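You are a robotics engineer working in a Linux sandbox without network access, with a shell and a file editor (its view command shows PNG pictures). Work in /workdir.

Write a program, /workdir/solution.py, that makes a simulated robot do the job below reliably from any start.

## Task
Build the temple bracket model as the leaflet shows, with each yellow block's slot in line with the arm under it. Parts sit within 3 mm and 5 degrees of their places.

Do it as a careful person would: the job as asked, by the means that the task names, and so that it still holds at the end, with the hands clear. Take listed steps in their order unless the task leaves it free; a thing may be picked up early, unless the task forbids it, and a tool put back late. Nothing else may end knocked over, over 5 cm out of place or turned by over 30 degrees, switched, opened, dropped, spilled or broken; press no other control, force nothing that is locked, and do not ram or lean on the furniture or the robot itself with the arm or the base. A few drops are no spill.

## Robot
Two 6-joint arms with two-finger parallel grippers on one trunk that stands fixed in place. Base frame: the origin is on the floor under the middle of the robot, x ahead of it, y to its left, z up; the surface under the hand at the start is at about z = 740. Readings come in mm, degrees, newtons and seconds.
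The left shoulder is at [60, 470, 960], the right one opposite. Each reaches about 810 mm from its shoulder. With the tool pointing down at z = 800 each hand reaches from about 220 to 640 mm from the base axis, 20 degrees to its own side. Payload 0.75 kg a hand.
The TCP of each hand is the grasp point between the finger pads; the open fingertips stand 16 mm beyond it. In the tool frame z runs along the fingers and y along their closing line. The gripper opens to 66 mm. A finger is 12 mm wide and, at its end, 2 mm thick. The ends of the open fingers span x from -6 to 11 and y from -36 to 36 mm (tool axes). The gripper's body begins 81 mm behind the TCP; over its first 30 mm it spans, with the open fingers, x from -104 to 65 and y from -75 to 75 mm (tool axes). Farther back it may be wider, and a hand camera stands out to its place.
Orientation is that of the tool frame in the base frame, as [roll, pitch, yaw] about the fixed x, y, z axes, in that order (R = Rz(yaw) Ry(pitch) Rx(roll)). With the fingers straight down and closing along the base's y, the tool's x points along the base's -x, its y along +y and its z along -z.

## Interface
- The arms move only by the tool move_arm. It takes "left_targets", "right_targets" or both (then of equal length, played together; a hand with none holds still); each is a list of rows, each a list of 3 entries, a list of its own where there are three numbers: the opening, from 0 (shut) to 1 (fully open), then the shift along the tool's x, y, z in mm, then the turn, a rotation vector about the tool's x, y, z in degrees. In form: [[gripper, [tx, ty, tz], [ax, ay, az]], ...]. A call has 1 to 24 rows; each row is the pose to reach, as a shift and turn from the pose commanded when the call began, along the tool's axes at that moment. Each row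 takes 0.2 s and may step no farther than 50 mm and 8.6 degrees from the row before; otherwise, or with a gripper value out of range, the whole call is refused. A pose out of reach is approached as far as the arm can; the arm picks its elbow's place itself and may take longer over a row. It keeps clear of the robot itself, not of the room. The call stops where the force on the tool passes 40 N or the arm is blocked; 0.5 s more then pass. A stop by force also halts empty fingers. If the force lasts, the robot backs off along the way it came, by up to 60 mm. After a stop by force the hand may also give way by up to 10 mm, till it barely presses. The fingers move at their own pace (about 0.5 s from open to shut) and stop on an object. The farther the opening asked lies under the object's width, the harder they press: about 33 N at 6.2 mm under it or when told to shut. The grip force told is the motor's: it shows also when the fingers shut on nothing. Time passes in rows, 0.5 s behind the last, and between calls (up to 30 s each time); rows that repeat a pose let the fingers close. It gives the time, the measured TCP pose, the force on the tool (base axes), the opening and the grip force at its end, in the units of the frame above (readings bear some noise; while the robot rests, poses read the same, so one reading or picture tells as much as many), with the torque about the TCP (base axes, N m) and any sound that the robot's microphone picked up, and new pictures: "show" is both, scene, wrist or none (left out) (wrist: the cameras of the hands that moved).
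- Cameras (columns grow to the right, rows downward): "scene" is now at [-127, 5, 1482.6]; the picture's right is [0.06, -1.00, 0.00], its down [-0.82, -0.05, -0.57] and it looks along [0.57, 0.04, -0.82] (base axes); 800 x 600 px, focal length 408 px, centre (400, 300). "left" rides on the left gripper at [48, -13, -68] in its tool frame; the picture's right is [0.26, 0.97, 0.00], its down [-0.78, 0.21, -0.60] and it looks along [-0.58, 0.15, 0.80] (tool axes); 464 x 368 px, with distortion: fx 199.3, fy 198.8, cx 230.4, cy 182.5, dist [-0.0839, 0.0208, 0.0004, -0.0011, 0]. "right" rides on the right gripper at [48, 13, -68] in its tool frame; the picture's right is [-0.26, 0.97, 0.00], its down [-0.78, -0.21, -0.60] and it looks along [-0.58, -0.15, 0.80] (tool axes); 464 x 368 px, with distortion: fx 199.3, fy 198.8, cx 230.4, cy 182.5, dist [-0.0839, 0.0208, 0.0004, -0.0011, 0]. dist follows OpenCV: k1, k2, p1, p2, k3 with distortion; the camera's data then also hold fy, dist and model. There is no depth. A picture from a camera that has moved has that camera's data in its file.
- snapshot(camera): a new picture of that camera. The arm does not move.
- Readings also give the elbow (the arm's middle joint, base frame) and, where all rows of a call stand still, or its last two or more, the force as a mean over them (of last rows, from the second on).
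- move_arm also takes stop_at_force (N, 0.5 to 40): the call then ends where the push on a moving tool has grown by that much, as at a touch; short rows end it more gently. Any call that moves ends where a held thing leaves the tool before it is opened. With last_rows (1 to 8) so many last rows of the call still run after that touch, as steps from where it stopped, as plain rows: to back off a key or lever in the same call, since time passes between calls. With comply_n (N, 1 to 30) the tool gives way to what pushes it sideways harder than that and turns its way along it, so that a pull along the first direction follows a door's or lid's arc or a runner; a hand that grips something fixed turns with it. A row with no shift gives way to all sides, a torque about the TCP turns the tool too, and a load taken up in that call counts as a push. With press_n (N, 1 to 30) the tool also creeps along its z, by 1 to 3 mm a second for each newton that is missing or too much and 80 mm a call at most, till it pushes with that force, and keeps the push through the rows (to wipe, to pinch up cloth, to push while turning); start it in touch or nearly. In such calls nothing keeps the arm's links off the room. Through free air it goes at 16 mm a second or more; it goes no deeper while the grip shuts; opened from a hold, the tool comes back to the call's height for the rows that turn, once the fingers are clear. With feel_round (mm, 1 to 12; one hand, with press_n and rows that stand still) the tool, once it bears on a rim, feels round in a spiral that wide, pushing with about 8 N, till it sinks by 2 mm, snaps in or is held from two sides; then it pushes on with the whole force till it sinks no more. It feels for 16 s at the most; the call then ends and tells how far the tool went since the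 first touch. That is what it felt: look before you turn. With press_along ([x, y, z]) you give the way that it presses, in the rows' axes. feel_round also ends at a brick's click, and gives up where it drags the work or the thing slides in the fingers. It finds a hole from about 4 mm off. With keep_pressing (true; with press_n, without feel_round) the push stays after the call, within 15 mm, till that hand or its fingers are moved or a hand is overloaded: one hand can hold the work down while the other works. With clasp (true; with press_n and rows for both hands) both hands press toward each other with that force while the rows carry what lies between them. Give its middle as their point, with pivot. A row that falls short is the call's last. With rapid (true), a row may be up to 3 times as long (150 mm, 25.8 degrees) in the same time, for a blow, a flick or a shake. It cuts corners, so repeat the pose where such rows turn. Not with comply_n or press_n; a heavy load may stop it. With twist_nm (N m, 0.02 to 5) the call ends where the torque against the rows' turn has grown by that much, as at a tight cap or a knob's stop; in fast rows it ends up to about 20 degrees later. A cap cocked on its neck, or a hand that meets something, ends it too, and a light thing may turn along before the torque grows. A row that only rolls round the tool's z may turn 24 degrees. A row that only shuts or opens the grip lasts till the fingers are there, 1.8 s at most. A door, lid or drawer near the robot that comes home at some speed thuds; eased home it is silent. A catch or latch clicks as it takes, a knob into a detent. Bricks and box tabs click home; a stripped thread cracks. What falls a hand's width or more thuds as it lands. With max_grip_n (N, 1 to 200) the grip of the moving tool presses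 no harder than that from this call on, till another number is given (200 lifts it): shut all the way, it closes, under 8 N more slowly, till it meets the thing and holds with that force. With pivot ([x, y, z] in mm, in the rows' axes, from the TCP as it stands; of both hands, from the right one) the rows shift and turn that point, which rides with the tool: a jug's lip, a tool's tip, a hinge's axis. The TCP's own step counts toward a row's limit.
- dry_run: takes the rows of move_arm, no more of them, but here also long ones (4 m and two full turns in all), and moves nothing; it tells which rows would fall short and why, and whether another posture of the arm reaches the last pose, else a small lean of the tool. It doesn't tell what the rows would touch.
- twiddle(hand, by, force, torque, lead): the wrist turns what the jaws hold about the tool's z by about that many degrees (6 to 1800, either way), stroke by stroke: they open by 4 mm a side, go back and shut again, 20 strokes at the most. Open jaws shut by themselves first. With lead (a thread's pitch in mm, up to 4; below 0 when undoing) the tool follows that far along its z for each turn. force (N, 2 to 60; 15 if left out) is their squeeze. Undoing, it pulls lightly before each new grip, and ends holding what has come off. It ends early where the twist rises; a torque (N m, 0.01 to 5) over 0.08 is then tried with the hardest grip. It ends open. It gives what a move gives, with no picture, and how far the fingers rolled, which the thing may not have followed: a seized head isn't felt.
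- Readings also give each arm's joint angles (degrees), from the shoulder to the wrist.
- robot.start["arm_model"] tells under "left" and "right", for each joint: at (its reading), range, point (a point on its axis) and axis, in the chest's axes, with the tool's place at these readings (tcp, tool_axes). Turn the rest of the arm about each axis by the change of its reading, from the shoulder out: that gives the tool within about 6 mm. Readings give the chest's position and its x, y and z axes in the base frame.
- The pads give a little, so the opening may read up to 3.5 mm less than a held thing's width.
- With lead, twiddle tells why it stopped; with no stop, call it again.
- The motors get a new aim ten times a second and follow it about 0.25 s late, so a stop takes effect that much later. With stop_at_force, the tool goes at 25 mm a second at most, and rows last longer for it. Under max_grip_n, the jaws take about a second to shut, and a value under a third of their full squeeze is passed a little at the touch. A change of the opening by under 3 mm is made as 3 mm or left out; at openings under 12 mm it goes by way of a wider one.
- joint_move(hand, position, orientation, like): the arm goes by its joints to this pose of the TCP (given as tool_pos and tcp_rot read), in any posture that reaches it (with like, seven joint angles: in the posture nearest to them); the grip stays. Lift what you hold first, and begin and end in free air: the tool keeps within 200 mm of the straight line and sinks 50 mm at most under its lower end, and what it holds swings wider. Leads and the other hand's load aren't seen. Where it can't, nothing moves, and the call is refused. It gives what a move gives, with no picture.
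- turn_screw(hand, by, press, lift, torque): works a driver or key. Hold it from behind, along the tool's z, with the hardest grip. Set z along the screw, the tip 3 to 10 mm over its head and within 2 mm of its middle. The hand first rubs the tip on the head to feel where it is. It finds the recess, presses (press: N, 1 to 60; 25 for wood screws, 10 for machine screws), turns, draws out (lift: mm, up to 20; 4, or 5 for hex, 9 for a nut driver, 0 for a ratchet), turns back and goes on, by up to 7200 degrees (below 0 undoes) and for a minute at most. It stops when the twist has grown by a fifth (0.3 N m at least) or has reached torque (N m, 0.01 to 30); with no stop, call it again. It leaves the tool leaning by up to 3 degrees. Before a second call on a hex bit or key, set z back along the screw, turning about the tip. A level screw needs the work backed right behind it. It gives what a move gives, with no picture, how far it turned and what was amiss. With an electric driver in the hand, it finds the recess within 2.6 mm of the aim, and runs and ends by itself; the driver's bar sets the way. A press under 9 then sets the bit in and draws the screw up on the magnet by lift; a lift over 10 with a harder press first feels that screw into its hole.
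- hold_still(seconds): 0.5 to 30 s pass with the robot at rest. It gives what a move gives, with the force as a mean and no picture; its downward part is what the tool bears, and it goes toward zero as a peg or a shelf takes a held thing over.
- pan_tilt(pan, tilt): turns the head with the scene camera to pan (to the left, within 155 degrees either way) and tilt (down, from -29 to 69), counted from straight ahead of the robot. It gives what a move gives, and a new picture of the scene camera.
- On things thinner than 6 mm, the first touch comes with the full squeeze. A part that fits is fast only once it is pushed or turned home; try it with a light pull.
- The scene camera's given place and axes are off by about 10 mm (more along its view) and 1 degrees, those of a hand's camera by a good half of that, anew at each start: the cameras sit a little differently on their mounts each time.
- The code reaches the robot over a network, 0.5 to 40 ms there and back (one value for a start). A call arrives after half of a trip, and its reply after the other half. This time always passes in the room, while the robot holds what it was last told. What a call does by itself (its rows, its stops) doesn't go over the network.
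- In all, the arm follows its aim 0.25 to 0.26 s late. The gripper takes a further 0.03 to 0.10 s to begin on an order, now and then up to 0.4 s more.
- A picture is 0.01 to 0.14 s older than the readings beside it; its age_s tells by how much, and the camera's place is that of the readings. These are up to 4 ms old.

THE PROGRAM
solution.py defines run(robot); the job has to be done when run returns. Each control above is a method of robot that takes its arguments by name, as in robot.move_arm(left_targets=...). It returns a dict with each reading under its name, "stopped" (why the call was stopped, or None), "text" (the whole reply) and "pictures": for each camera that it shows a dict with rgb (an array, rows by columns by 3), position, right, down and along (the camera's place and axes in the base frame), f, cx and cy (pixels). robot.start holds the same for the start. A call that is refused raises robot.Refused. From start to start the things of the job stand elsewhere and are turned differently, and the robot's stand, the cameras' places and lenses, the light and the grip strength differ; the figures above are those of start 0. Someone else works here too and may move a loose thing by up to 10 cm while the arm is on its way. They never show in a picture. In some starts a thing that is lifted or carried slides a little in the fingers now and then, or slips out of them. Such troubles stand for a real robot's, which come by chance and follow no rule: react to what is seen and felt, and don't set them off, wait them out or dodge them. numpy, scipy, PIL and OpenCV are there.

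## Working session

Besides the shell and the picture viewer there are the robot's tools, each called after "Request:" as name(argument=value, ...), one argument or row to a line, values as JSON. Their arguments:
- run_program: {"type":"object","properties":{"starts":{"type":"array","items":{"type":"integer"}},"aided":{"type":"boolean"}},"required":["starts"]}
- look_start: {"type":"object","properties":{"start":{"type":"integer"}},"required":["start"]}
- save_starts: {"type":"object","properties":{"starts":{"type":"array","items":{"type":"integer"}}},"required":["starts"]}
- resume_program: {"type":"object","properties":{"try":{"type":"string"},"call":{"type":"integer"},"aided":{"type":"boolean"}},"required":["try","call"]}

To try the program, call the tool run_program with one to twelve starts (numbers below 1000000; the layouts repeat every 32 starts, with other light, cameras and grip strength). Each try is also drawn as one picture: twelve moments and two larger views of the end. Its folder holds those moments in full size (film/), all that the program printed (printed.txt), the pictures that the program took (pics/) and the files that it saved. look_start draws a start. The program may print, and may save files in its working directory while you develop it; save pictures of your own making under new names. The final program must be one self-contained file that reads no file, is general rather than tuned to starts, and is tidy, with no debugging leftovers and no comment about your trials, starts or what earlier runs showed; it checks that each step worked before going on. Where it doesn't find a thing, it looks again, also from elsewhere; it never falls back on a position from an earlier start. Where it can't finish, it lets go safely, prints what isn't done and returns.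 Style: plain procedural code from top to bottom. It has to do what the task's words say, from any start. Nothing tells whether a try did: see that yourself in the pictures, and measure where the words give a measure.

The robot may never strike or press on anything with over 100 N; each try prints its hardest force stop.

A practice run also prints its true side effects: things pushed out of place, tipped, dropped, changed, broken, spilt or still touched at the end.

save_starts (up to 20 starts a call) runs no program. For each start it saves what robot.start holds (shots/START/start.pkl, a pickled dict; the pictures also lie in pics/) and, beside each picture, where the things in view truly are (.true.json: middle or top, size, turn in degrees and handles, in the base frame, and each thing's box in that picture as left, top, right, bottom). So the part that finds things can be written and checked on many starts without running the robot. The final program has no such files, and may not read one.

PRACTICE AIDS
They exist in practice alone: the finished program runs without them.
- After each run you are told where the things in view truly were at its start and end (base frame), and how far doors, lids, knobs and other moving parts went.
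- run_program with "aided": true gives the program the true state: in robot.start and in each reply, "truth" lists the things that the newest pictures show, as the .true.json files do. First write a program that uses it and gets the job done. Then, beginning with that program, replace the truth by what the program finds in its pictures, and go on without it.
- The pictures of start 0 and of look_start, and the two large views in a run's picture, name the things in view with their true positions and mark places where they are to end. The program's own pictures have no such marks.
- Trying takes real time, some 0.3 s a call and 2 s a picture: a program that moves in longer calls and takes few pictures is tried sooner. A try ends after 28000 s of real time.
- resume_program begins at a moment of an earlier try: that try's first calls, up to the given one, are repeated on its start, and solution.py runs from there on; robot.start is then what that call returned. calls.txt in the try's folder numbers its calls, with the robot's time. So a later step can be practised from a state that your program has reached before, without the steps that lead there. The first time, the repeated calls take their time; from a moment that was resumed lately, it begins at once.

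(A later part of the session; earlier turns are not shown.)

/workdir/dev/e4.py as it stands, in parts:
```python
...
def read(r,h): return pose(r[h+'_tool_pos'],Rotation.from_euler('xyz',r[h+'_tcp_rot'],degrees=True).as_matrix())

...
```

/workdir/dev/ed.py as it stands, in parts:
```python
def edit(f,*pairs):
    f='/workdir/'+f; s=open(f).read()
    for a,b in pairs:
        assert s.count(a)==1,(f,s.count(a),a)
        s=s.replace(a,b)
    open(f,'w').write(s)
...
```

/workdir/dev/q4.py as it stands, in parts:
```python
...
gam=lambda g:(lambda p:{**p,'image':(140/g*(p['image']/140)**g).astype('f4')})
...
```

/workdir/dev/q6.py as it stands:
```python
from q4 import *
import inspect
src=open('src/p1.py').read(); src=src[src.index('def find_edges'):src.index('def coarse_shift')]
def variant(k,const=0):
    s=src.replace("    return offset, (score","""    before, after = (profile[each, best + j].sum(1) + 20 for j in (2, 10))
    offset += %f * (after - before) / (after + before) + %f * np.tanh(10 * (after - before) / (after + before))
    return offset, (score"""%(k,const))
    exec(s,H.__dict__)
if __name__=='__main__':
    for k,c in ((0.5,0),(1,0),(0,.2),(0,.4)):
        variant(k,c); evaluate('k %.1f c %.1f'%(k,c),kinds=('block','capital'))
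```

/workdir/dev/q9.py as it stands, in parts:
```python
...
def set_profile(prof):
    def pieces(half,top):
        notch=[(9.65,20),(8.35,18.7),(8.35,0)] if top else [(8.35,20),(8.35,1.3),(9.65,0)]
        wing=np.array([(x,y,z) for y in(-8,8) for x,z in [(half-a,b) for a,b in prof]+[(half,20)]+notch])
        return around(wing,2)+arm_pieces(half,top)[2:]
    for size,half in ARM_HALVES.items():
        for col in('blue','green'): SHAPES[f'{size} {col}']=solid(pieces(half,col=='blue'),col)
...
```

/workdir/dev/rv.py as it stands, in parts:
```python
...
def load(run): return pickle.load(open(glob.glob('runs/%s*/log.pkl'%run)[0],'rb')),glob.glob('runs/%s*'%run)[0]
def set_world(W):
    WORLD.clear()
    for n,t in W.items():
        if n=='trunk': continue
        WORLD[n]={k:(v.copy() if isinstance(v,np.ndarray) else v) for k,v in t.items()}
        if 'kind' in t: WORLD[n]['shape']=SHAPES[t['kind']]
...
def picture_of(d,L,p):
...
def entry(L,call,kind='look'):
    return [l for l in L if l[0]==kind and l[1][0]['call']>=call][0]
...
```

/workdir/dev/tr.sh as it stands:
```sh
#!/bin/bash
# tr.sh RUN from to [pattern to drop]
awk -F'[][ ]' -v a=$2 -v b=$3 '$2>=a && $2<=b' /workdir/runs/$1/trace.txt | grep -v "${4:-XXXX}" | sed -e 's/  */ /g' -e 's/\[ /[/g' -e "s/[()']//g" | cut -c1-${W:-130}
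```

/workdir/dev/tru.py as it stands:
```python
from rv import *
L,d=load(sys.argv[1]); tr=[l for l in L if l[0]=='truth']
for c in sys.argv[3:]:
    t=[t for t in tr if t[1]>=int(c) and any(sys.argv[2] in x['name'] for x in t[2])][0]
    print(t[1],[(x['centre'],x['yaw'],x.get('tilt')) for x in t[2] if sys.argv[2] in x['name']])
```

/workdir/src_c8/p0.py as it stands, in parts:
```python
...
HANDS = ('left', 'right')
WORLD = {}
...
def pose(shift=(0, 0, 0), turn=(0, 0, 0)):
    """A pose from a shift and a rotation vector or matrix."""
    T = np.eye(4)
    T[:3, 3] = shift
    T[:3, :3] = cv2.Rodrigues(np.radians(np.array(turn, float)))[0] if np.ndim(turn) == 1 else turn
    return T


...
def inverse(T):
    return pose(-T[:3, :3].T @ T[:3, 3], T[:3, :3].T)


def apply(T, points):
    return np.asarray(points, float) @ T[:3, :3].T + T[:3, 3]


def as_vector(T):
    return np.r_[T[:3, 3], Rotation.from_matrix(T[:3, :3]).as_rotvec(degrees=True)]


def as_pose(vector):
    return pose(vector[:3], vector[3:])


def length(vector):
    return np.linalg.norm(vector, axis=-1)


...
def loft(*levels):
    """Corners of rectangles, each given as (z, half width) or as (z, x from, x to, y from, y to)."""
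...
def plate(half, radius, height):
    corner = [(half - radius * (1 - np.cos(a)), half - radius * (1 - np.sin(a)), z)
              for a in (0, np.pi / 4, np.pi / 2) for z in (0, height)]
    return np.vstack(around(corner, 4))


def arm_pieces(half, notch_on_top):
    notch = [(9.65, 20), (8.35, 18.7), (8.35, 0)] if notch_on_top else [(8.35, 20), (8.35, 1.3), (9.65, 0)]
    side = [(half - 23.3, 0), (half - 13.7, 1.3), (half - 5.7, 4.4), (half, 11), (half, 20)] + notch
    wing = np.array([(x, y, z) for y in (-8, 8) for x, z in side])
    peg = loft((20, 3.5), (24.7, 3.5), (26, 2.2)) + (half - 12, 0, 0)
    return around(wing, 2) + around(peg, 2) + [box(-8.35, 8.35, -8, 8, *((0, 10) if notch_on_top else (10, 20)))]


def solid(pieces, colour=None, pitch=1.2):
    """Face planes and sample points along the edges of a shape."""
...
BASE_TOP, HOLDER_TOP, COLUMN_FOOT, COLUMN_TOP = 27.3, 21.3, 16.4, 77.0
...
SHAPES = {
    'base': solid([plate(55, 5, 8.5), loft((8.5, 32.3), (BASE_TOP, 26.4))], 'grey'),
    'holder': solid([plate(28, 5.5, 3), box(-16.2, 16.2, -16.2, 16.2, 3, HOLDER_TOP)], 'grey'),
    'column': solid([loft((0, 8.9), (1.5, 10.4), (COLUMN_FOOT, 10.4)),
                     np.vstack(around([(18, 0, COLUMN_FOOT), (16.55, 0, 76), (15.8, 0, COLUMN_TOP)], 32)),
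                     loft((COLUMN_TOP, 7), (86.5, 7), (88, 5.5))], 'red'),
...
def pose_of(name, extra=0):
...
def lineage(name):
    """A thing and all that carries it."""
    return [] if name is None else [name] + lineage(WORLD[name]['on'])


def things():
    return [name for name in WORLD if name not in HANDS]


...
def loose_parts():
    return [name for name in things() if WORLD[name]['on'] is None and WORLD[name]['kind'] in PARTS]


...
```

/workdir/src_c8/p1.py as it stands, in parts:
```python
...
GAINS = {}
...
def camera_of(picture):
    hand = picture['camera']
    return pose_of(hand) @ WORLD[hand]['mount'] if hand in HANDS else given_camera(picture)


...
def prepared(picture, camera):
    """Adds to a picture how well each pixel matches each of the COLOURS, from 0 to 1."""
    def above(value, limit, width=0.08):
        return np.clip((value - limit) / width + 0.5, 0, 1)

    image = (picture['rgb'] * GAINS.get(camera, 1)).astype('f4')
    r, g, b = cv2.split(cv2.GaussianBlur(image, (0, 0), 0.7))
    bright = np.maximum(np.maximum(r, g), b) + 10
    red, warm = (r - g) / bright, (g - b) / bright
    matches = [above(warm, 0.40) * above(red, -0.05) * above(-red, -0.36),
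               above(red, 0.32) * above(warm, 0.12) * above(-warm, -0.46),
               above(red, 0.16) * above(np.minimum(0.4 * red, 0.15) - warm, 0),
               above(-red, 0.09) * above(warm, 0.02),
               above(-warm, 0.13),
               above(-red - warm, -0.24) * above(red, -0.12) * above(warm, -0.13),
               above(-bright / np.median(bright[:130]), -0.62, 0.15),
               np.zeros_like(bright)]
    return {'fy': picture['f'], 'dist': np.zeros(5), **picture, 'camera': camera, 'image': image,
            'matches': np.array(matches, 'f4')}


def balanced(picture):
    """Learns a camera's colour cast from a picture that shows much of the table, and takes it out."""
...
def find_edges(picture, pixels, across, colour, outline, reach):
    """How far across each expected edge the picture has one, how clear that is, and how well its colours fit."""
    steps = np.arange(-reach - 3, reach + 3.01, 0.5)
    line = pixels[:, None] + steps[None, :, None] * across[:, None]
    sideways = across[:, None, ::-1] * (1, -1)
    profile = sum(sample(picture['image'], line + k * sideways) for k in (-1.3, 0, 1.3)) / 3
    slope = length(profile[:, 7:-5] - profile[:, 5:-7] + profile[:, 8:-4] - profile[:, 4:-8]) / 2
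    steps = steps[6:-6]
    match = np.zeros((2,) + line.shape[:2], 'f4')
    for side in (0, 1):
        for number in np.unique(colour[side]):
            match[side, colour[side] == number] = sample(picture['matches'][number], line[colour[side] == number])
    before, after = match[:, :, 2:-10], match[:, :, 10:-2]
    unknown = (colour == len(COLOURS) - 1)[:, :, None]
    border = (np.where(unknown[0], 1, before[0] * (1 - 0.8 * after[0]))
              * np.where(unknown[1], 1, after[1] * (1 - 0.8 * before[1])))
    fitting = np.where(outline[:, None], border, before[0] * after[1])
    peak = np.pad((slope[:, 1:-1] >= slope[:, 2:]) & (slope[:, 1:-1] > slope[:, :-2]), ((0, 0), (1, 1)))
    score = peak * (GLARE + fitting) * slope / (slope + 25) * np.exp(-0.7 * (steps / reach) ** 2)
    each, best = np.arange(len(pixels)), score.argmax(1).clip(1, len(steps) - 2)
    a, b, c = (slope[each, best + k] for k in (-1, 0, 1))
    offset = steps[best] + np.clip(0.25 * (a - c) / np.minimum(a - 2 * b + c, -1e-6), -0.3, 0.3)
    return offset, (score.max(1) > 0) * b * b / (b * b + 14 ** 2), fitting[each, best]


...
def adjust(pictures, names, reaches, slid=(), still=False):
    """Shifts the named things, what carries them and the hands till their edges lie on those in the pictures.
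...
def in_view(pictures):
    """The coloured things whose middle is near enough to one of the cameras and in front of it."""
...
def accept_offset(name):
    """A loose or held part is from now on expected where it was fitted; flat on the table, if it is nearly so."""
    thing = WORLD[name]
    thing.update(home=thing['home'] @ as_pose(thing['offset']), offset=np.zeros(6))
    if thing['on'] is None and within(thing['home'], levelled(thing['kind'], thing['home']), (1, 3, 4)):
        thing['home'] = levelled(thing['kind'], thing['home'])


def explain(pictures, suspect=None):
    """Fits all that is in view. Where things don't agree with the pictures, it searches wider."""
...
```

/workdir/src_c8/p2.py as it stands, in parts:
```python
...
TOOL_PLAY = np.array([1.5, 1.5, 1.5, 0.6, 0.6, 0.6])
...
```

```bash
cd /workdir && cat > dev/q10.py <<'E'
from q9 import *
a,b=24.5,13.2; set_profile([(a,0),(.6*a,.1*b),(.3*a,.3*b),(.1*a,.6*b),(0,b)])
rows=[]
for c in [c for c in C if c['kind']=='block'][::2]:
    set_world(c['world']); GAINS.clear(); GAINS.update(c['gains']); p=prepared(c['pics'][0],c['pics'][0]['camera'])
    part,carrier=c['part'],c['carrier']; hand=WORLD[part]['on']
    def err():
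        m=apply(pose_of(part),(0,0,9)); return c['true']-(m-apply(pose_of(carrier),(0,0,13))),m
    e,m=err(); v=m-camera_of(p)[:3,3]; v/=length(v); out=(m-pose_of('base')[:3,3])*(1,1,0); out/=length(out)
    if out@v>0 or 'short' in carrier: continue
    r=[e@v]
    for mode in range(4):
        set_world(c['world']); lv=pose_of(hand)[:3,:3].T@v; WORLD[hand]['error'][9:12]+=lv*(e@v)
        WORLD[hand]['doubt']=WORLD[hand]['doubt']+np.diag(np.r_[np.zeros(9),(4*TOOL_PLAY)**2])
        for n in things():
            if 'base' in lineage(n)[1:]: WORLD[n]['offset']=WORLD[n]['offset']*[.3,.3,0,.3,.3,1]; WORLD[n]['doubt']=WORLD[n]['doubt']*(.15 if mode==1 else 1)
        names=[n for n in in_view([p]) if 'base' in lineage(n)]
        if mode==2: names=[n for n in names if n!='base']
        if mode==3: names=[n for n in names if n=='base' or WORLD[n]['kind'].split()[0]==WORLD[carrier]['kind'].split()[0]]
        for _ in range(3): adjust([p],names,(3,2))
        r.append(err()[0]@v)
        if mode==0: r+=[(pose_of(carrier)[:3,3]-pose_of('base')[:3,3])@out,pose_of(carrier)[2,3]+13-(888 if 'middle' in carrier else 918),np.degrees(pose_of(carrier)[:3,2]@out)]
    rows.append(r)
R=np.array(rows); print('logged, refit, (arm out, up, tilt), stiff model, no base, base+tier'); print(R.mean(0),R.std(0)); print(R[:12])
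E
python3 dev/q10.py
```

```text
logged, refit, (arm out, up, tilt), stiff model, no base, base+tier
[ 2.28  1.7   0.26 -0.2  -0.11  1.97  1.29  1.64] [1.1  0.89 0.43 0.34 0.34 1.02 0.74 0.98]
[[ 2.64  2.48 -0.2  -0.2  -0.37  2.76  1.44  2.51]
 [ 1.32  1.08  0.91 -0.22  0.13  1.35  1.2   0.75]
 [ 2.71  2.88  0.14  0.62  0.18  2.47  0.59  3.22]
 [ 4.7   1.33  0.24 -0.71  0.2   1.34  2.58  1.08]
 [ 2.71  0.85  0.38 -0.6   0.29  0.97  1.2   0.78]
 [ 2.45  0.52 -0.71  0.08  0.25  0.08  0.52  1.92]
 [ 1.36  0.7   0.77 -0.09  0.13  1.26  1.26  0.11]
 [ 1.01  0.51  0.34 -0.63 -0.07  0.89  1.11  0.31]
 [ 0.53  0.21  0.26 -0.17  0.04  0.23  0.6   0.06]
 [ 3.84  3.61 -0.11 -0.58 -0.05  3.61  2.12  3.59]
 [ 3.39  3.04  0.02 -0.36 -0.47  3.51  1.38  2.74]
 [ 1.48  1.35  0.65 -0.16 -0.04  1.84  1.53  1.15]]
```

```bash
cd /workdir && cat > dev/q11.py <<'E'
from q9 import *
import q6
def ev(label,tweak=lambda p:p,step=1):
    R=collections.defaultdict(list)
    for c in [c for c in C if c['kind']=='block'][::step]:
        set_world(c['world']); GAINS.clear(); GAINS.update(c['gains']); p=tweak(H.prepared(c['pics'][0],c['pics'][0]['camera']))
        part,carrier=c['part'],c['carrier']; hand=WORLD[part]['on']
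        def err():
            m=apply(pose_of(part),(0,0,9)); return c['true']-(m-apply(pose_of(carrier),(0,0,13))),m
        e,m=err(); v=m-camera_of(p)[:3,3]; v/=length(v); out=(m-pose_of('base')[:3,3])*(1,1,0); out/=length(out)
        WORLD[hand]['error'][9:12]+=pose_of(hand)[:3,:3].T@v*(e@v)*.5
        WORLD[hand]['doubt']=WORLD[hand]['doubt']+np.diag(np.r_[np.zeros(9),(2*TOOL_PLAY)**2])
        for n in things():
            if 'base' in lineage(n)[1:]: WORLD[n]['offset']=WORLD[n]['offset']*[.3,.3,0,.3,.3,1]
        names=[n for n in in_view([p]) if n not in loose_parts()]
        H.adjust([p],names,(9,5,3,2)); accept_offset(part); H.adjust([p],names,(3,2)); e=err()[0]
        R['in' if out@v<0 else 'out'].append((e@v,e@out*np.sign(out@v),e[2]))
    print(label,*['%s %s sd %s max %.1f |'%(k,np.mean(a,0),np.std(a,0),abs(np.array(a)[:,1]).max()) for k,a in sorted(R.items())],flush=True)
def base(half=55,hgt=8.5,ch=0):
    pl=plate(half,5,hgt-ch)
    if ch: pl=np.vstack([pl,plate(half-ch,5-ch,hgt)])
    SHAPES['base']=solid([pl,loft((hgt,32.3),(BASE_TOP,26.4))],'grey')
def darkgrey(p):
    M=p['matches'].copy(); b=cv2.GaussianBlur(p['image'],(0,0),.7).max(2)
    M[5]=np.maximum(M[5],np.clip((0.33-b/np.median(b[:130]))/.1+.5,0,1)); return {**p,'matches':M}
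if __name__=='__main__':
    a,b=24.5,13.2; set_profile([(a,0),(.6*a,.1*b),(.3*a,.3*b),(.1*a,.6*b),(0,b)])
    if sys.argv[1]=='a':
        ev('profile'); ev('darkgrey',darkgrey); base(hgt=8); ev('h8',darkgrey); base(ch=.8); ev('chamfer',darkgrey)
    else:
        q6.variant(.4); ev('k.4',darkgrey); base(hgt=8); ev('k.4 h8',darkgrey); base(); q6.variant(0); ev('gamma',lambda p:gam(2.2)(darkgrey(p))); base(54.7,8); ev('gamma 54.7 8',lambda p:gam(2.2)(darkgrey(p)))
E
export OMP_NUM_THREADS=1 OPENBLAS_NUM_THREADS=1; (python3 dev/q11.py a > /tmp/a.txt &  python3 dev/q11.py b > /tmp/b.txt; wait); cat /tmp/a.txt /tmp/b.txt
```

```text
profile in [ 1.64  0.71 -1.53] sd [0.99 0.69 1.02] max 2.6 | out [ 0.24  0.16 -0.17] sd [0.6  0.62 0.47] max 1.6 |
darkgrey in [ 1.5   0.67 -1.37] sd [0.9  0.66 0.91] max 2.7 | out [ 0.24  0.16 -0.17] sd [0.6  0.62 0.47] max 1.6 |
h8 in [ 1.45  0.61 -1.38] sd [0.91 0.66 0.89] max 2.5 | out [ 0.24  0.16 -0.17] sd [0.6  0.62 0.47] max 1.6 |
chamfer in [ 1.39  0.6  -1.35] sd [0.93 0.68 0.86] max 2.5 | out [ 0.24  0.16 -0.17] sd [0.6  0.62 0.47] max 1.6 |
k.4 in [ 1.19  0.42 -1.19] sd [0.96 0.61 0.97] max 1.9 | out [-0.07 -0.09 -0.02] sd [0.57 0.58 0.47] max 1.3 |
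k.4 h8 in [ 1.15  0.37 -1.21] sd [0.98 0.62 0.95] max 1.9 | out [-0.07 -0.09 -0.02] sd [0.56 0.58 0.47] max 1.3 |
gamma in [ 1.08  0.31 -1.16] sd [1.01 0.53 1.04] max 1.6 | out [-0.05 -0.07 -0.02] sd [0.62 0.63 0.49] max 1.7 |
gamma 54.7 8 in [ 0.82  0.14 -1.01] sd [0.98 0.54 0.95] max 1.4 | out [-0.07 -0.08 -0.  ] sd [0.62 0.63 0.48] max 1.7 |
```

```bash
cd /workdir && python3 - <<'E'
s=open('dev/q11.py').read()
s=s.replace("H.adjust([p],names,(3,2)); e=err()[0]","rep=H.adjust([p],names,(3,2))[0]; e=err()[0]; SH.append([rep[n]['share'] if n in rep and rep[n]['expected']>12 else np.nan for n in(part,carrier,'base')])")
s=s.replace("    R=collections.defaultdict(list)\n    for c in [c for c in C if c['kind']=='block'][::step]","    R=collections.defaultdict(list); SH=[]\n    for c in [c for c in C if c['kind']=='block'][::step]")
s=s.replace("],flush=True)","],'share',np.nanmean(SH,0),np.nanpercentile(SH,5,0),flush=True)")
s=s[:s.index("    if sys.argv[1]=='a':")]+'''    def gm(g):
        def f(p):
            p=darkgrey(p); m=np.median(p['image'][:130].max(2)); return {**p,'image':(m/g*(p['image']/m)**g*(1+.4*(g-1))).astype('f4')}
        return f
    base(hgt=8.2)
    if sys.argv[1]=='a':
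        ev('plain',darkgrey); ev('gm2.2',gm(2.2)); ev('gm1.6',gm(1.6)); q6.variant(.2); ev('gm1.6 k.2',gm(1.6))
    else:
        q6.variant(.6); ev('k.6',darkgrey); base(54.8,8.2); q6.variant(.4); ev('k.4 54.8',darkgrey); q6.variant(.3);ev('gm1.4 k.3 54.8',gm(1.4)); base(54.6,8.2); q6.variant(.4); ev('k.4 54.6',darkgrey)
'''
open('dev/q11.py','w').write(s)
E
export OMP_NUM_THREADS=1 OPENBLAS_NUM_THREADS=1; (python3 dev/q11.py a > /tmp/a.txt &  python3 dev/q11.py b > /tmp/b.txt; wait); cat /tmp/a.txt /tmp/b.txt
```

```text
plain in [ 1.48  0.63 -1.39] sd [0.91 0.66 0.9 ] max 2.6 | out [ 0.24  0.16 -0.17] sd [0.6  0.62 0.47] max 1.6 | share [0.95 0.92 0.94] [0.82 0.76 0.82]
gm2.2 in [ 1.02  0.27 -1.13] sd [1.01 0.54 1.01] max 1.6 | out [-0.07 -0.09 -0.01] sd [0.62 0.63 0.48] max 1.7 | share [0.93 0.91 0.92] [0.79 0.77 0.81]
gm1.6 in [ 1.24  0.44 -1.25] sd [0.95 0.57 0.99] max 2.0 | out [ 0.04 -0.   -0.08] sd [0.61 0.62 0.47] max 1.6 | share [0.94 0.92 0.94] [0.82 0.75 0.85]
gm1.6 k.2 in [ 1.05  0.29 -1.16] sd [1.02 0.58 1.03] max 1.9 | out [-0.11 -0.11  0.02] sd [0.61 0.63 0.48] max 1.6 | share [0.94 0.92 0.94] [0.82 0.77 0.84]
k.6 in [ 1.06  0.3  -1.15] sd [1.02 0.61 0.99] max 1.8 | out [-0.2  -0.2   0.05] sd [0.58 0.6  0.47] max 1.4 | share [0.95 0.92 0.94] [0.82 0.73 0.83]
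k.4 54.8 in [ 1.03  0.31 -1.1 ] sd [0.93 0.6  0.93] max 1.8 | out [-0.07 -0.09 -0.01] sd [0.57 0.58 0.47] max 1.3 | share [0.95 0.92 0.93] [0.82 0.76 0.79]
gm1.4 k.3 54.8 in [ 0.9   0.21 -1.03] sd [0.99 0.58 0.97] max 1.8 | out [-0.15 -0.14  0.04] sd [0.61 0.62 0.48] max 1.4 | share [0.94 0.92 0.93] [0.82 0.76 0.8 ]
k.4 54.6 in [ 0.93  0.25 -1.02] sd [0.94 0.61 0.91] max 1.8 | out [-0.08 -0.09 -0.01] sd [0.57 0.58 0.47] max 1.3 | share [0.95 0.92 0.92] [0.82 0.73 0.76]
```

```bash
cd /workdir && cat > e_tmp.py <<'E'
from dev.ed import *
edit('src/p0.py',
("""    side = [(half - 23.3, 0), (half - 13.7, 1.3), (half - 5.7, 4.4), (half, 11), (half, 20)] + notch
""","""    side = [(half - 24.5, 0), (half - 14.7, 1.3), (half - 7.4, 4), (half - 2.5, 7.9), (half, 13.2), (half, 20)] + notch
"""),
("solid([plate(55, 5, 8.5), loft((8.5, 32.3),","solid([plate(54.9, 5, 8.2), loft((8.2, 32.3),"))
edit('src/p1.py',
("""    red, warm = (r - g) / bright, (g - b) / bright
""","""    red, warm, dim = (r - g) / bright, (g - b) / bright, -bright / np.median(bright[:130])
"""),
("""               above(-red - warm, -0.24) * above(red, -0.12) * above(warm, -0.13),
               above(-bright / np.median(bright[:130]), -0.62, 0.15),
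""","""               np.maximum(above(-red - warm, -0.24) * above(red, -0.12) * above(warm, -0.13), above(dim, -0.37)),
               above(dim, -0.62, 0.15),
"""),
("""    \"\"\"How far across each expected edge the picture has one, how clear that is, and how well its colours fit.\"\"\"
""","""    \"\"\"How far across each expected edge the picture has one, how clear that is, and how well its colours fit.

    The brighter side of an edge spills over it by a fraction of a pixel.
    \"\"\"
"""),
("""    offset = steps[best] + np.clip(0.25 * (a - c) / np.minimum(a - 2 * b + c, -1e-6), -0.3, 0.3)
""","""    one, other = (profile[each, best + k].sum(1) + 20 for k in (2, 10))
    offset = (steps[best] + np.clip(0.25 * (a - c) / np.minimum(a - 2 * b + c, -1e-6), -0.3, 0.3)
              + 0.5 * (other - one) / (other + one))
"""))
E
python3 e_tmp.py; python3 dev/d2.py | tail -3
cat > dev/q12.py <<'E'
"""does a loose tilt prior find a model that gives way?"""
from rv import *
import h as H
for d in sorted(glob.glob('runs/02[49]_start*')):
    L=pickle.load(open(d+'/log.pkl','rb')); tr={l[1]:l[2] for l in L if l[0]=='truth'}; ins=None; k=0; GAINS.clear()
    for hand in HANDS:
        l=[l for l in L if l[0]=='look' and l[1][0]['camera']==hand][0]; set_world(l[2]); balanced(picture_of(d,L,l[1][0]))
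    for l in L:
        if l[0]=='call' and l[2]=='insert': ins=l[4]
        if l[0]=='call' and l[2] in('release','free_hands'): ins=None
        if l[0]=='look' and ins and l[1][0]['call'] in tr and ins[0] in l[3] and l[3][ins[0]]['kind']=='block':
            set_world(l[3]); part,carrier,home=ins[:3]; call=l[1][0]['call']
            off=inverse(pose_of(carrier)@home)@pose_of(part)
            tt=[x['tilt'] for x in tr[call] if x['name']==WORLD[carrier]['kind']+' arm']
            if off[2,3]>6 or not tt or tt[0]>15: continue
            k+=1
            if tt[0]<4 and k%12: continue
            set_world(l[2]); P=[picture_of(d,L,p) for p in l[1]]; rep=explain(P); s0=sum(r['support'] for r in rep.values()); T0=pose_of(carrier)@home; names=list(rep)
            WORLD['the capital']['doubt']=np.diag(np.square([1.5,1.5,2,6,6,1.5]))
            rep2=adjust(P,names,(14,9,6,4,3,2))[0]; s1=sum(r['support'] for r in rep2.values()); T1=pose_of(carrier)@home
            t=lambda T:np.degrees(np.arccos(T[2,2]))
            print(d[5:],call,carrier[4:],'true',tt[0],'map %.1f loose %.1f'%(t(T0),t(T1)),'dz %.1f'%(T1[2,3]-T0[2,3]),'support %.0f %+.0f'%(s0,s1-s0),'share %.2f %.2f'%(rep[carrier]['share'],rep2[carrier]['share']),'h %.1f'%(inverse(T1)@pose_of(part))[2,3])
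E
python3 dev/q12.py
```

```text
6 ['short blue off 35', 'short green off 40', 'middle blue off 38', 'middle green off 41', 'long blue off 43', 'long green off 38'] 1.8s
28 pictures 196 parts 6 bad [0, 1, 2, 3, 4, 5, 6, 7, 8, 9, 13, 19, 32, 34, 35, 37, 38, 39, 41, 45, 50, 51, 64, 65, 66, 73, 77, 79]
[0.41 0.45 0.48 0.6 ]
024_start32 589 middle green true 0 map 0.2 loose 0.4 dz -0.3 support 396 -3 share 0.87 0.86 h 3.5
024_start32 687 middle blue true 5 map 1.6 loose 3.5 dz -1.2 support 507 +21 share 0.82 0.92 h 4.6
024_start32 689 middle blue true 5 map 2.7 loose 3.0 dz -0.5 support 541 +5 share 0.98 0.91 h 4.4
024_start32 936 long blue true 0 map 0.1 loose 0.2 dz -0.0 support 296 -2 share 0.76 0.76 h 0.3
024_start34 502 middle blue true 3 map 1.3 loose 2.3 dz -1.2 support 279 -1 share 0.90 0.95 h 3.7
024_start34 833 long blue true 1 map 0.1 loose 3.6 dz -6.3 support 135 -9 share 0.90 0.79 h 6.1
024_start34 867 long green true 4 map 1.4 loose 3.4 dz -2.0 support 417 -8 share 0.98 0.67 h 5.0
024_start35 594 middle blue true 1 map 0.2 loose 0.7 dz -0.1 support 389 +1 share 0.86 0.86 h -0.3
024_start35 713 middle green true 6 map 0.1 loose 1.5 dz -1.4 support 655 +5 share 0.88 0.79 h 0.9
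024_start35 715 middle green true 6 map 0.7 loose 1.3 dz -0.0 support 633 +1 share 0.80 0.80 h -0.3
024_start35 976 long blue true 0 map 0.3 loose 0.4 dz -0.1 support 467 +1 share 0.95 0.95 h 5.3Traceback (most recent call last):
  File "/workdir/dev/q12.py", line 7, in <module>
    l=[l for l in L if l[0]=='look' and l[1][0]['camera']==hand][0]; set_world(l[2]); balanced(picture_of(d,L,l[1][0]))
      ~~~~~~~~~~~~~~~~~~~~~~~~~~~~~~~~~~~~~~~~~~~~~~~~~~~~~~~~~~^^^
IndexError: list index out of range
```

```bash
cd /workdir && sed -i "s#runs/02\[49\]_start\*#runs/029_start[567]*#; s/if tt\[0\]<4 and k%12/if tt[0]<4 and k%25/" dev/q12.py && python3 dev/q12.py
```

```text
029_start50 698 middle blue true 4 map 1.1 loose 2.5 dz -1.5 support 415 +0 share 0.89 0.88 h 2.9
029_start50 700 middle blue true 4 map 1.0 loose 2.1 dz -1.4 support 400 +1 share 0.81 0.90 h 1.9
029_start50 1107 long blue true 1 map 0.7 loose 0.9 dz -0.2 support 428 -1 share 0.88 0.90 h 4.4
029_start64 589 middle blue true 4 map 1.5 loose 1.8 dz 0.3 support 364 +0 share 0.68 0.73 h 2.7
029_start64 591 middle blue true 4 map 1.4 loose 1.9 dz -0.2 support 389 +2 share 0.61 0.67 h 2.7
029_start64 593 middle blue true 6 map 1.1 loose 3.4 dz -2.1 support 357 +20 share 0.42 0.72 h 1.7
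029_start64 711 middle green true 2 map 1.2 loose 1.3 dz -0.3 support 634 -3 share 0.93 0.93 h 4.7
029_start64 713 middle green true 4 map 1.1 loose 3.7 dz -2.5 support 590 +19 share 0.97 0.86 h 3.5
029_start65 1593 middle blue true 4 map 1.3 loose 3.0 dz -1.8 support 321 +11 share 0.93 0.90 h 4.2
029_start65 1595 middle blue true 4 map 1.5 loose 3.1 dz -1.8 support 308 +11 share 0.87 0.92 h 3.5
029_start65 1760 middle green true 1 map 1.3 loose 1.8 dz -0.6 support 784 +21 share 0.92 0.90 h 0.2
029_start65 1762 middle green true 5 map 0.9 loose 1.5 dz -0.3 support 774 +6 share 0.58 0.63 h -1.4
029_start66 329 short green true 4 map 0.3 loose 3.4 dz -0.6 support 758 +35 share 0.84 0.87 h 3.9
029_start66 675 middle green true 4 map 0.9 loose 1.6 dz 2.8 support 660 -26 share 0.48 0.19 h -0.7
029_start66 677 middle green true 5 map 0.3 loose 1.3 dz 1.5 support 623 +1 share 0.18 0.16 h -2.3
029_start66 679 middle green true 4 map 0.5 loose 2.8 dz 2.7 support 654 -19 share 0.31 0.15 h -2.9
029_start66 893 long blue true 1 map 0.4 loose 0.3 dz 0.1 support 345 -10 share 0.96 0.96 h 0.6
029_start77 858 long blue true 0 map 0.2 loose 0.2 dz 0.0 support 659 -1 share 0.93 0.93 h 1.5
029_start79 530 middle green true 5 map 1.5 loose 3.4 dz -1.3 support 386 +11 share 0.92 0.98 h 0.2
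029_start79 564 middle blue true 9 map 0.4 loose 5.8 dz -5.3 support 296 +36 share 0.57 0.66 h 3.5
```

```bash
cd /workdir && cat > dev/q13.py <<'E'
from rv import *
L,d=load('029_start79')
for hand in HANDS:
    l=[l for l in L if l[0]=='look' and l[1][0]['camera']==hand][0]; set_world(l[2]); balanced(picture_of(d,L,l[1][0]))
for call in (568,570,572):
    l=entry(L,call); P=[picture_of(d,L,p) for p in l[1]]; n=l[4]
    for sd in ((3,3,4),(10,5,4),(15,8,5)):
        set_world(l[2]); WORLD[n]['offset']=np.zeros(6); WORLD[n]['doubt']=np.diag(np.square(list(sd)+[8,8,8.]))
        r=explain(P,n); print(call,sd,'%.2f'%r[n]['share'],WORLD[n]['offset'])
    for x in (-20,-10,10,20):
        set_world(l[2]); WORLD[n]['offset']=np.zeros(6); h=WORLD[n]['home']; WORLD[n]['home']=h@pose((x,0,0))
        r=explain(P,n); print(call,x,'%.2f'%r[n]['share'],as_vector(inverse(h)@WORLD[n]['home']@as_pose(WORLD[n]['offset'])))
E
python3 dev/q13.py
```

```text
568 (3, 3, 4) 0.17 [-0.44  0.69  1.09  1.34 -1.44 -0.66]
568 (10, 5, 4) 0.96 [16.56  0.09  0.22  0.58  0.07 -0.  ]
568 (15, 8, 5) 0.94 [16.62  0.07  0.15  0.56  0.02 -0.01]
568 -20 0.29 [-20.54   1.58  -0.75  -3.02  -1.07  -0.72]
568 -10 0.23 [-10.25   0.32  -0.71   1.19   0.39   0.7 ]
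568 10 0.94 [16.14  0.22  0.72  0.7   0.33  0.08]
568 20 0.96 [16.94 -0.03 -0.21  0.46 -0.18 -0.06]
570 (3, 3, 4) 0.22 [0.06 0.07 0.29 0.56 0.04 0.56]
570 (10, 5, 4) 0.95 [16.21  0.35  0.64  0.63 -0.36  0.02]
570 (15, 8, 5) 0.95 [16.33  0.3   0.55  0.61 -0.44  0.06]
570 -20 0.05 [-20.21   0.31  -0.31  -1.13  -0.03   0.41]
570 -10 0.21 [-10.8    0.29  -0.7   -1.01   0.07   0.4 ]
570 10 0.91 [15.35  0.83  1.5   0.94  0.16 -0.08]
570 20 0.95 [17.41 -0.35 -0.65  0.18 -1.04  0.05]
572 (3, 3, 4) 0.35 [-0.16  0.22 -0.1  -0.32 -1.26 -2.73]
572 (10, 5, 4) 0.90 [16.03  0.17  1.26  0.23  0.37 -0.16]
572 (15, 8, 5) 0.89 [16.34  0.1   0.89  0.3   0.17 -0.22]
572 -20 0.45 [-19.83   0.79  -0.26  -1.32   0.15  -1.14]
572 -10 0.55 [-10.49   0.4   -0.61  -0.82  -0.48  -0.82]
572 10 0.93 [14.14  0.79  3.52  0.44  1.56 -0.09]
572 20 0.92 [17.98 -0.36 -1.32  0.59 -0.7  -0.38]
```

```bash
cd /workdir && W=170 dev/tr.sh 029_start37 920 945 "nudge\|glide\|misfit" | head -40; python3 dev/tru.py 029_start37 bearing 934; cat dev/x1.py; W=150 dev/tr.sh 029_start50 960 980 "nudge\|glide\|misfit"
```

```text
[922 1238] look l, [0.3 -0.1 0.2 -0. -0.1 -0. ] r, [0.1 -0.2 -0.1 0. -0.1 0.1] 0.5s far/sG:12/0.21 k2:89/0.79
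[925 1239] look l, [-0.1 -0. 0.1 0. 0. 0. ] r, [0. 0. -0. -0. -0. -0.] 0.5s far/sG:13/0.30 k2:87/0.79
[928 1240] look l, [-0. 0. 0.1 -0. 0.1 -0. ] r, [0.1 0.1 0. -0. -0. 0. ] 0.4s far/sG:12/0.08 k2:86/0.81
[928 1240] release 
[931 1245] seated 
[933 1245] look l, [-0.8 -0. 1.1 -0. -0.1 0. ] r, [-0.1 0. -0.2 -0.1 -0.1 0.1] 0.5s far/mG:12/0.75 left/lB:124/0.97
[933 1245] make_room 
[933 1245] build_step =========== the near block on the long green
[933 1245] SETBACK in build_step no grasp on the block is free
[933 1245] free_hands 
[933 1245] travel left, [230. 470. 1010.], [2.2 -30.3 123.5 -0.8 87.4 3.8]
[935 1251] travel right, [230. -470. 1010.], [3.3 -28.9 123.1 0.1 87.5 -0.9]
[937 1258] find_parts 
[938 1259] check_model 
[938 1259] discover scene []
[938 1259] make_room 
[938 1259] build_step =========== the near block on the long green
[938 1259] SETBACK in build_step no grasp on the block is free
[938 1259] free_hands 
[938 1259] find_parts 
[939 1260] check_model 
[939 1260] discover scene []
[939 1260] make_room 
[939 1260] build_step =========== the near block on the long green
[939 1260] SETBACK in build_step no grasp on the block is free
[939 1260] free_hands 
[939 1260] find_parts 
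[940 1262] check_model 
[940 1262] discover scene []
[940 1262] make_room 
[940 1262] build_step =========== the near block on the long green
[940 1262] SETBACK in build_step no grasp on the block is free
[940 1262] free_hands 
[940 1262] find_parts 
[941 1264] check_model 
[941 1264] discover scene []
[941 1264] make_room 
[941 1264] build_step =========== the near block on the long green
[941 1264] SETBACK in build_step no grasp on the block is free
[941 1264] free_hands 
934 [([469.0, -9.0, 874.0], -90.0, 0), ([509.0, 30.0, 874.0], 0.0, 0), ([468.0, -42.0, 904.0], -90.0, 0), ([572.0, 29.0, 934.0], -1.0, 0), ([470.0, 70.0, 874.0], -90.0, 0), ([430.0, 30.0, 874.0], 180.0, 0), ([469.0, 102.0, 904.0], 90.0, 0), ([470.0, 133.0, 934.0], 90.0, 0)]
from rv import *
L,d=load(sys.argv[1])
l=[l for l in L if l[0]=='plan' and l[1]>=int(sys.argv[2])][0]
set_world(l[2]); c,seat=l[3],l[4]; kind=WORLD[c[0]]['kind']
print('seat',as_vector(seat), 'leaflet',as_vector(pose_of('leaflet')),'errors',WORLD['left']['error'][6:9],WORLD['right']['error'][6:9])
for lab,T in [('seat',seat)]+[(n,pose_of(n)) for n in c]:
    r=list(holds(kind,T,bodies_besides(lab))); print(lab,as_vector(T)[[0,1,5]],' '.join('%s%d:%.1f'%(x[1][0],i%(len(r)//2),x[0]) for i,x in enumerate(r) if x[0]<np.inf)[:400])
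    r=list(holds(kind,T,bodies_of(['base']))); print('    free',' '.join('%s%d:%.1f'%(x[1][0],i%(len(r)//2),x[0]) for i,x in enumerate(r) if x[0]<np.inf)[:400])
[961 1371] look r, [-0.1 0.3 0.8 -0.1 0.2 -0.1] 0.3s mB:9/0.67 k2:79/1.00
[961 1371] plan block 2 [302.4 123.7 30.5] up [-0. 0. 1.] left tcp [4.7 -0. 21. ] z [-0.7 0. -0.7] [] 0.4s
[961 1371] pick 
[961 1371] travel right, [230. -470. 1010.], [-1.4 -26.6 121.5 -0.9 85.2 0. ]
[964 1382] travel left, [306.5 126.1 805.5], [-39.5 51.3 81.9 -39.5 72.3 133.1]
[967 1391] look l, [1.3 -0.1 -2.1 -0.4 -0. -0.3] 0.2s k2:119/1.00
[970 1393] look l, [1.4 -0.5 0.8 -0. 0. -0. ] 0.2s k2:113/0.96
[973 1395] look l, [0.1 -0.4 0.2 0.2 0.1 -0.2] 0.0s 
[976 1398] look l, [0.1 -0.3 -0.5 -0.2 -0.2 0.1] 0.2s k2:100/1.00
[976 1398] insert 
[976 1398] travel left, [574.4 39.9 973.9], [-51.8 64.2 21.1 39.6 67.1 -57.2]
[976 1398] SETBACK in travel the left hand has no free way
[976 1398] SETBACK in insert the left hand has no free way
[976 1398] SETBACK in build_step the left hand has no free way
[976 1398] free_hands 
[977 1400] put_away 
[977 1400] set_down 
[977 1400] travel left, [563.5 370.8 790.6], [-28.4 69. 47.8 42.7 87. -128.3]
```

```bash
cd /workdir && python3 dev/x1.py 029_start37 933; python3 dev/map.py 029_start37 029_start50; grep -n "discover" runs/029_start37/trace.txt | sed -e 's/  */ /g' | cut -c1-170 | tail -22 | head -14
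```

```text
seat [391.61  23.48 924.46   0.73   0.22  -0.3 ] leaflet [707.33 165.91 740.     0.     0.    14.  ] errors [22.48 -4.6   2.13] [17.4  -7.9   1.87]
seat [391.61  23.48  -0.3 ] l0:0.6 l1:0.3 l2:0.1 l3:0.1 l4:0.0 l5:0.0 l6:0.1 l7:0.2 l8:0.2 l9:0.4 l10:0.3 l11:0.4 l12:2.1 l13:1.7 l14:1.5 l15:1.5 l16:1.3 l17:1.4 l18:1.4 l19:1.5 l20:1.6 l21:2.0 l22:1.7 l23:2.5 l24:0.8 l25:0.5 l26:0.3 l27:0.4 l28:0.2 l29:0.2 l30:0.3 l31:0.4 l32:0.4 l33:0.6 l34:0.5 l35:0.6 r0:0.6 r1:0.3 r2:0.4 r5:0.4 r6:0.1 r7:0.2 r8:0.2 r9:0.4 r10:0.3 r11:0.4 r12:2.2 r13:1.7 r14:1.6 r16:1.7 r17:1.4 r18:1.4 r1
    free l0:0.6 l1:0.3 l2:0.1 l3:0.1 l4:0.0 l5:0.0 l6:0.1 l7:0.2 l8:0.2 l9:0.4 l10:0.3 l11:0.4 l12:1.0 l13:0.7 l14:0.6 l15:0.6 l16:0.4 l17:0.4 l18:0.5 l19:0.6 l20:0.6 l21:0.8 l22:0.7 l23:0.9 l24:0.8 l25:0.5 l26:0.3 l27:0.4 l28:0.2 l29:0.2 l30:0.3 l31:0.4 l32:0.4 l33:0.6 l34:0.5 l35:0.6 r0:0.6 r1:0.3 r2:0.4 r5:0.4 r6:0.1 r7:0.2 r8:0.2 r9:0.4 r10:0.3 r11:0.4 r12:1.0 r13:0.7 r14:0.7 r16:0.8 r17:0.4 r18:0.5 r1
block 1 [ 658.   -166.47   96.91] 
    free 
4:[7 12] discover scene [('column1', '[ 342.9 -157.6 30. ]')]
5:[7 12] discover scene [('lB1', '[467.1 296.5 84. ]'), ('mB1', '[360.1 278.9 90. ]'), ('sB1', '[324.3 32.6 90. ]'), ('lG1', '[535.4 338.7 78. ]'), ('mG1', '[415.5 180.7 
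20:[22 43] discover scene []
23:[25 51] discover right [('k1', '[389.2 -22.7 77.4]'), ('k2', '[ 457.5 -110.5 126. ]'), ('k3', '[ 463.1 -163.7 93.7]')]
26:[27 54] discover right [('k4', '[ 680.9 -281.6 86.9]'), ('k5', '[ 522. -189.8 90.5]'), ('k6', '[ 536.9 -302.4 80.7]'), ('k7', '[ 493.4 -372.7 78.4]'), ('k8', '[ 443.5 
29:[30 60] discover right [('k11', '[576.7 -99.5 57.4]'), ('k12', '[ 652.8 -143.9 108.9]')]
154:[130 184] discover scene []
157:[133 190] discover left [('sB1', '[319.1 34.9 68.3]')]
433:[366 476] discover scene []
436:[369 483] discover right [('k1', '[ 495.5 -116.8 94.4]')]
661:[561 740] discover scene []
664:[564 746] discover right [('k1', '[ 656.9 -165.8 96.4]')]
1074:[938 1259] discover scene []
1081:[939 1260] discover scene []
```

View /workdir/pics/a.png

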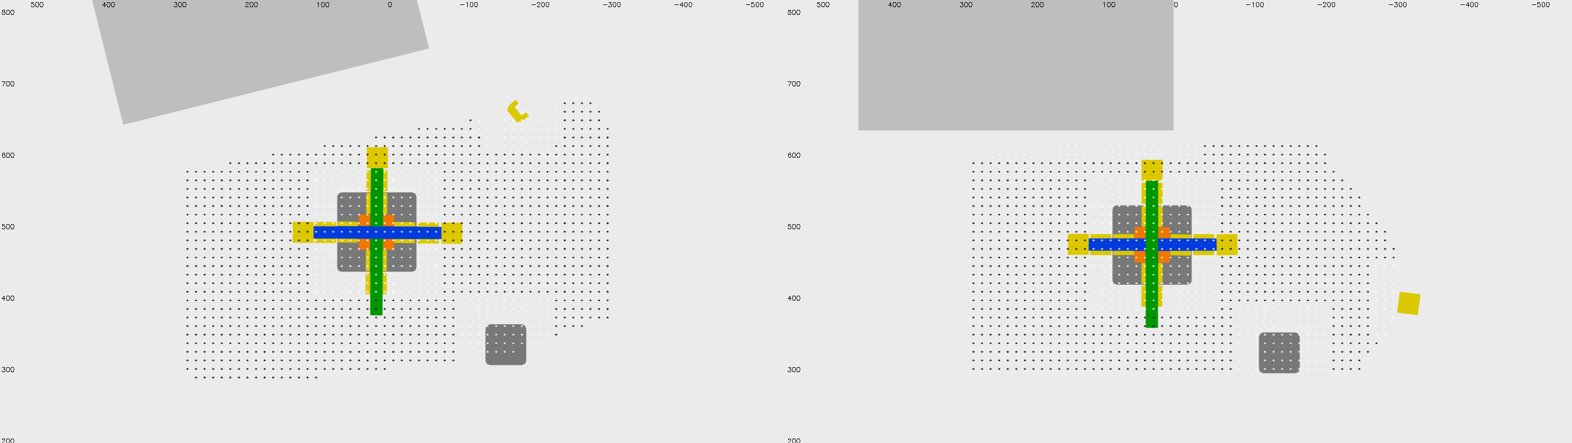

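```bash
cd /workdir && W=125 dev/tr.sh 029_start65 440 600 "nudge\|glide\|look" | awk 'NR<62'; python3 dev/tru.py 029_start65 "middle blue" 470 490 560 600; python3 dev/tru.py 029_start65 "middle green" 560 600
```

```text
[441 575] misfit [0.2 -0.2 2.1 -0.5 0.1 0. ] side 0.2
[441 575] misfit [0.6 -1.3 2.1 0.1 0.2 -0.5] side 1.7
[444 576] misfit [0.7 0.2 0.6 0.4 0.3 0.2] side 0.7
[444 576] misfit [1.2 -0.3 0.6 0.5 0.2 -0.2] side 1.2
[447 577] misfit [-1.7 0. -0.2 0.1 0.1 0.3] side 1.7
[447 577] misfit [-0.4 -0.7 -0.1 0.4 0.6 -0. ] side 0.7
[447 577] release 
[450 582] seated 
[452 582] misfit [-1.6 0. 0.1 -0.1 -0.3 0.3] side 1.6
[452 582] make_room 
[452 582] build_step =========== the middle green
[452 582] plan middle green 1 [415.7 299.7 90.3] up [-0. 0. 1.] left tcp [26.9 -0. 28. ] z [-0.3 0. -0.9] [] 3.0s
[452 582] pick 
[452 582] travel right, [230. -470. 1010.], [-4. -27.5 122. 3.2 86.6 -1.8]
[455 595] travel left, [415.5 326.6 814.5], [-12.9 29.1 109.7 -33.6 39.6 99.9]
[467 610] insert 
[467 610] travel left, [460.4 38.3 946.8], [-53.7 51.2 42. 13.9 74.6 -56.9]
[471 620] watch 
[471 620] travel right, [511.8 -99.3 990.6], [22.2 45.2 58. 60.1 72.6 -92.7]
[474 627] misfit [-5.4 -3.3 38.4 -0.3 2.1 -0.1] side 5.4
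[485 634] misfit [1.1 -0.1 22.5 -0. 0.1 0.1] side 1.1
[493 639] misfit [-0.5 0.4 22. -0.4 0. -0.2] side 0.5
[496 640] misfit [-1.1 1.2 10.9 -0.2 0.2 0.1] side 1.2
[499 641] misfit [0.5 1.2 10.1 -0.2 -0.8 -0. ] side 1.2
[502 643] misfit [0.5 1.1 10. -0.1 -0.6 0.1] side 1.2
[506 645] misfit [-0.4 0.5 13.1 -0.4 -0.4 -0. ] side 0.5
[509 646] misfit [0.6 0.6 10.1 -0.2 -0.8 -0.2] side 0.7
[512 647] misfit [0.7 0.4 10.2 -0.3 -1. -0.2] side 0.7
[515 648] misfit [0.6 0.3 10.1 -0.1 -0.7 -0.2] side 0.7
[525 655] misfit [0.5 -0.7 13.8 -0.6 -0.8 -0.4] side 1.1
[535 662] misfit [0.2 -0.2 13.4 -0.4 -0.7 -0.3] side 0.5
[538 663] misfit [0.2 0.2 10.2 -0.2 -1.5 -0.1] side 0.2
[548 669] misfit [0.3 0.3 12.8 -0.3 -1.3 -0.3] side 0.5
[551 670] misfit [0.3 -0.1 10.1 -0.2 -1.2 -0. ] side 0.3
[554 672] misfit [0.3 -0.2 10.2 -0.1 -1.3 -0. ] side 0.4
[557 673] misfit [0.4 -0.2 10.1 -0.1 -1.3 -0. ] side 0.4
[567 680] misfit [-1.1 0.6 13.5 -0.5 -0.9 -0.1] side 1.1
[577 686] misfit [0. -0.4 14.6 -0.8 -1.3 -0.2] side 0.6
[587 692] misfit [0.1 -0.3 13. -0.3 -1.1 -0.3] side 0.6
[590 694] misfit [0.5 -0.1 10.2 0. -1.3 -0.1] side 0.5
[593 695] misfit [0.6 -0.1 10.2 -0. -1.3 -0. ] side 0.6
[596 696] misfit [0.6 -0.1 10.2 -0. -1.3 -0.1] side 0.6
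470 [([471.0, 29.0, 888.0], -90.0, 0)]
490 [([471.0, 29.0, 888.0], -90.0, 0)]
560 [([470.0, 27.0, 888.0], -90.0, 1)]
600 [([471.0, 27.0, 888.0], -90.0, 0)]
560 [([469.0, 31.0, 898.0], 0.0, 1)]
600 [([471.0, 31.0, 901.0], 0.0, 1)]
```

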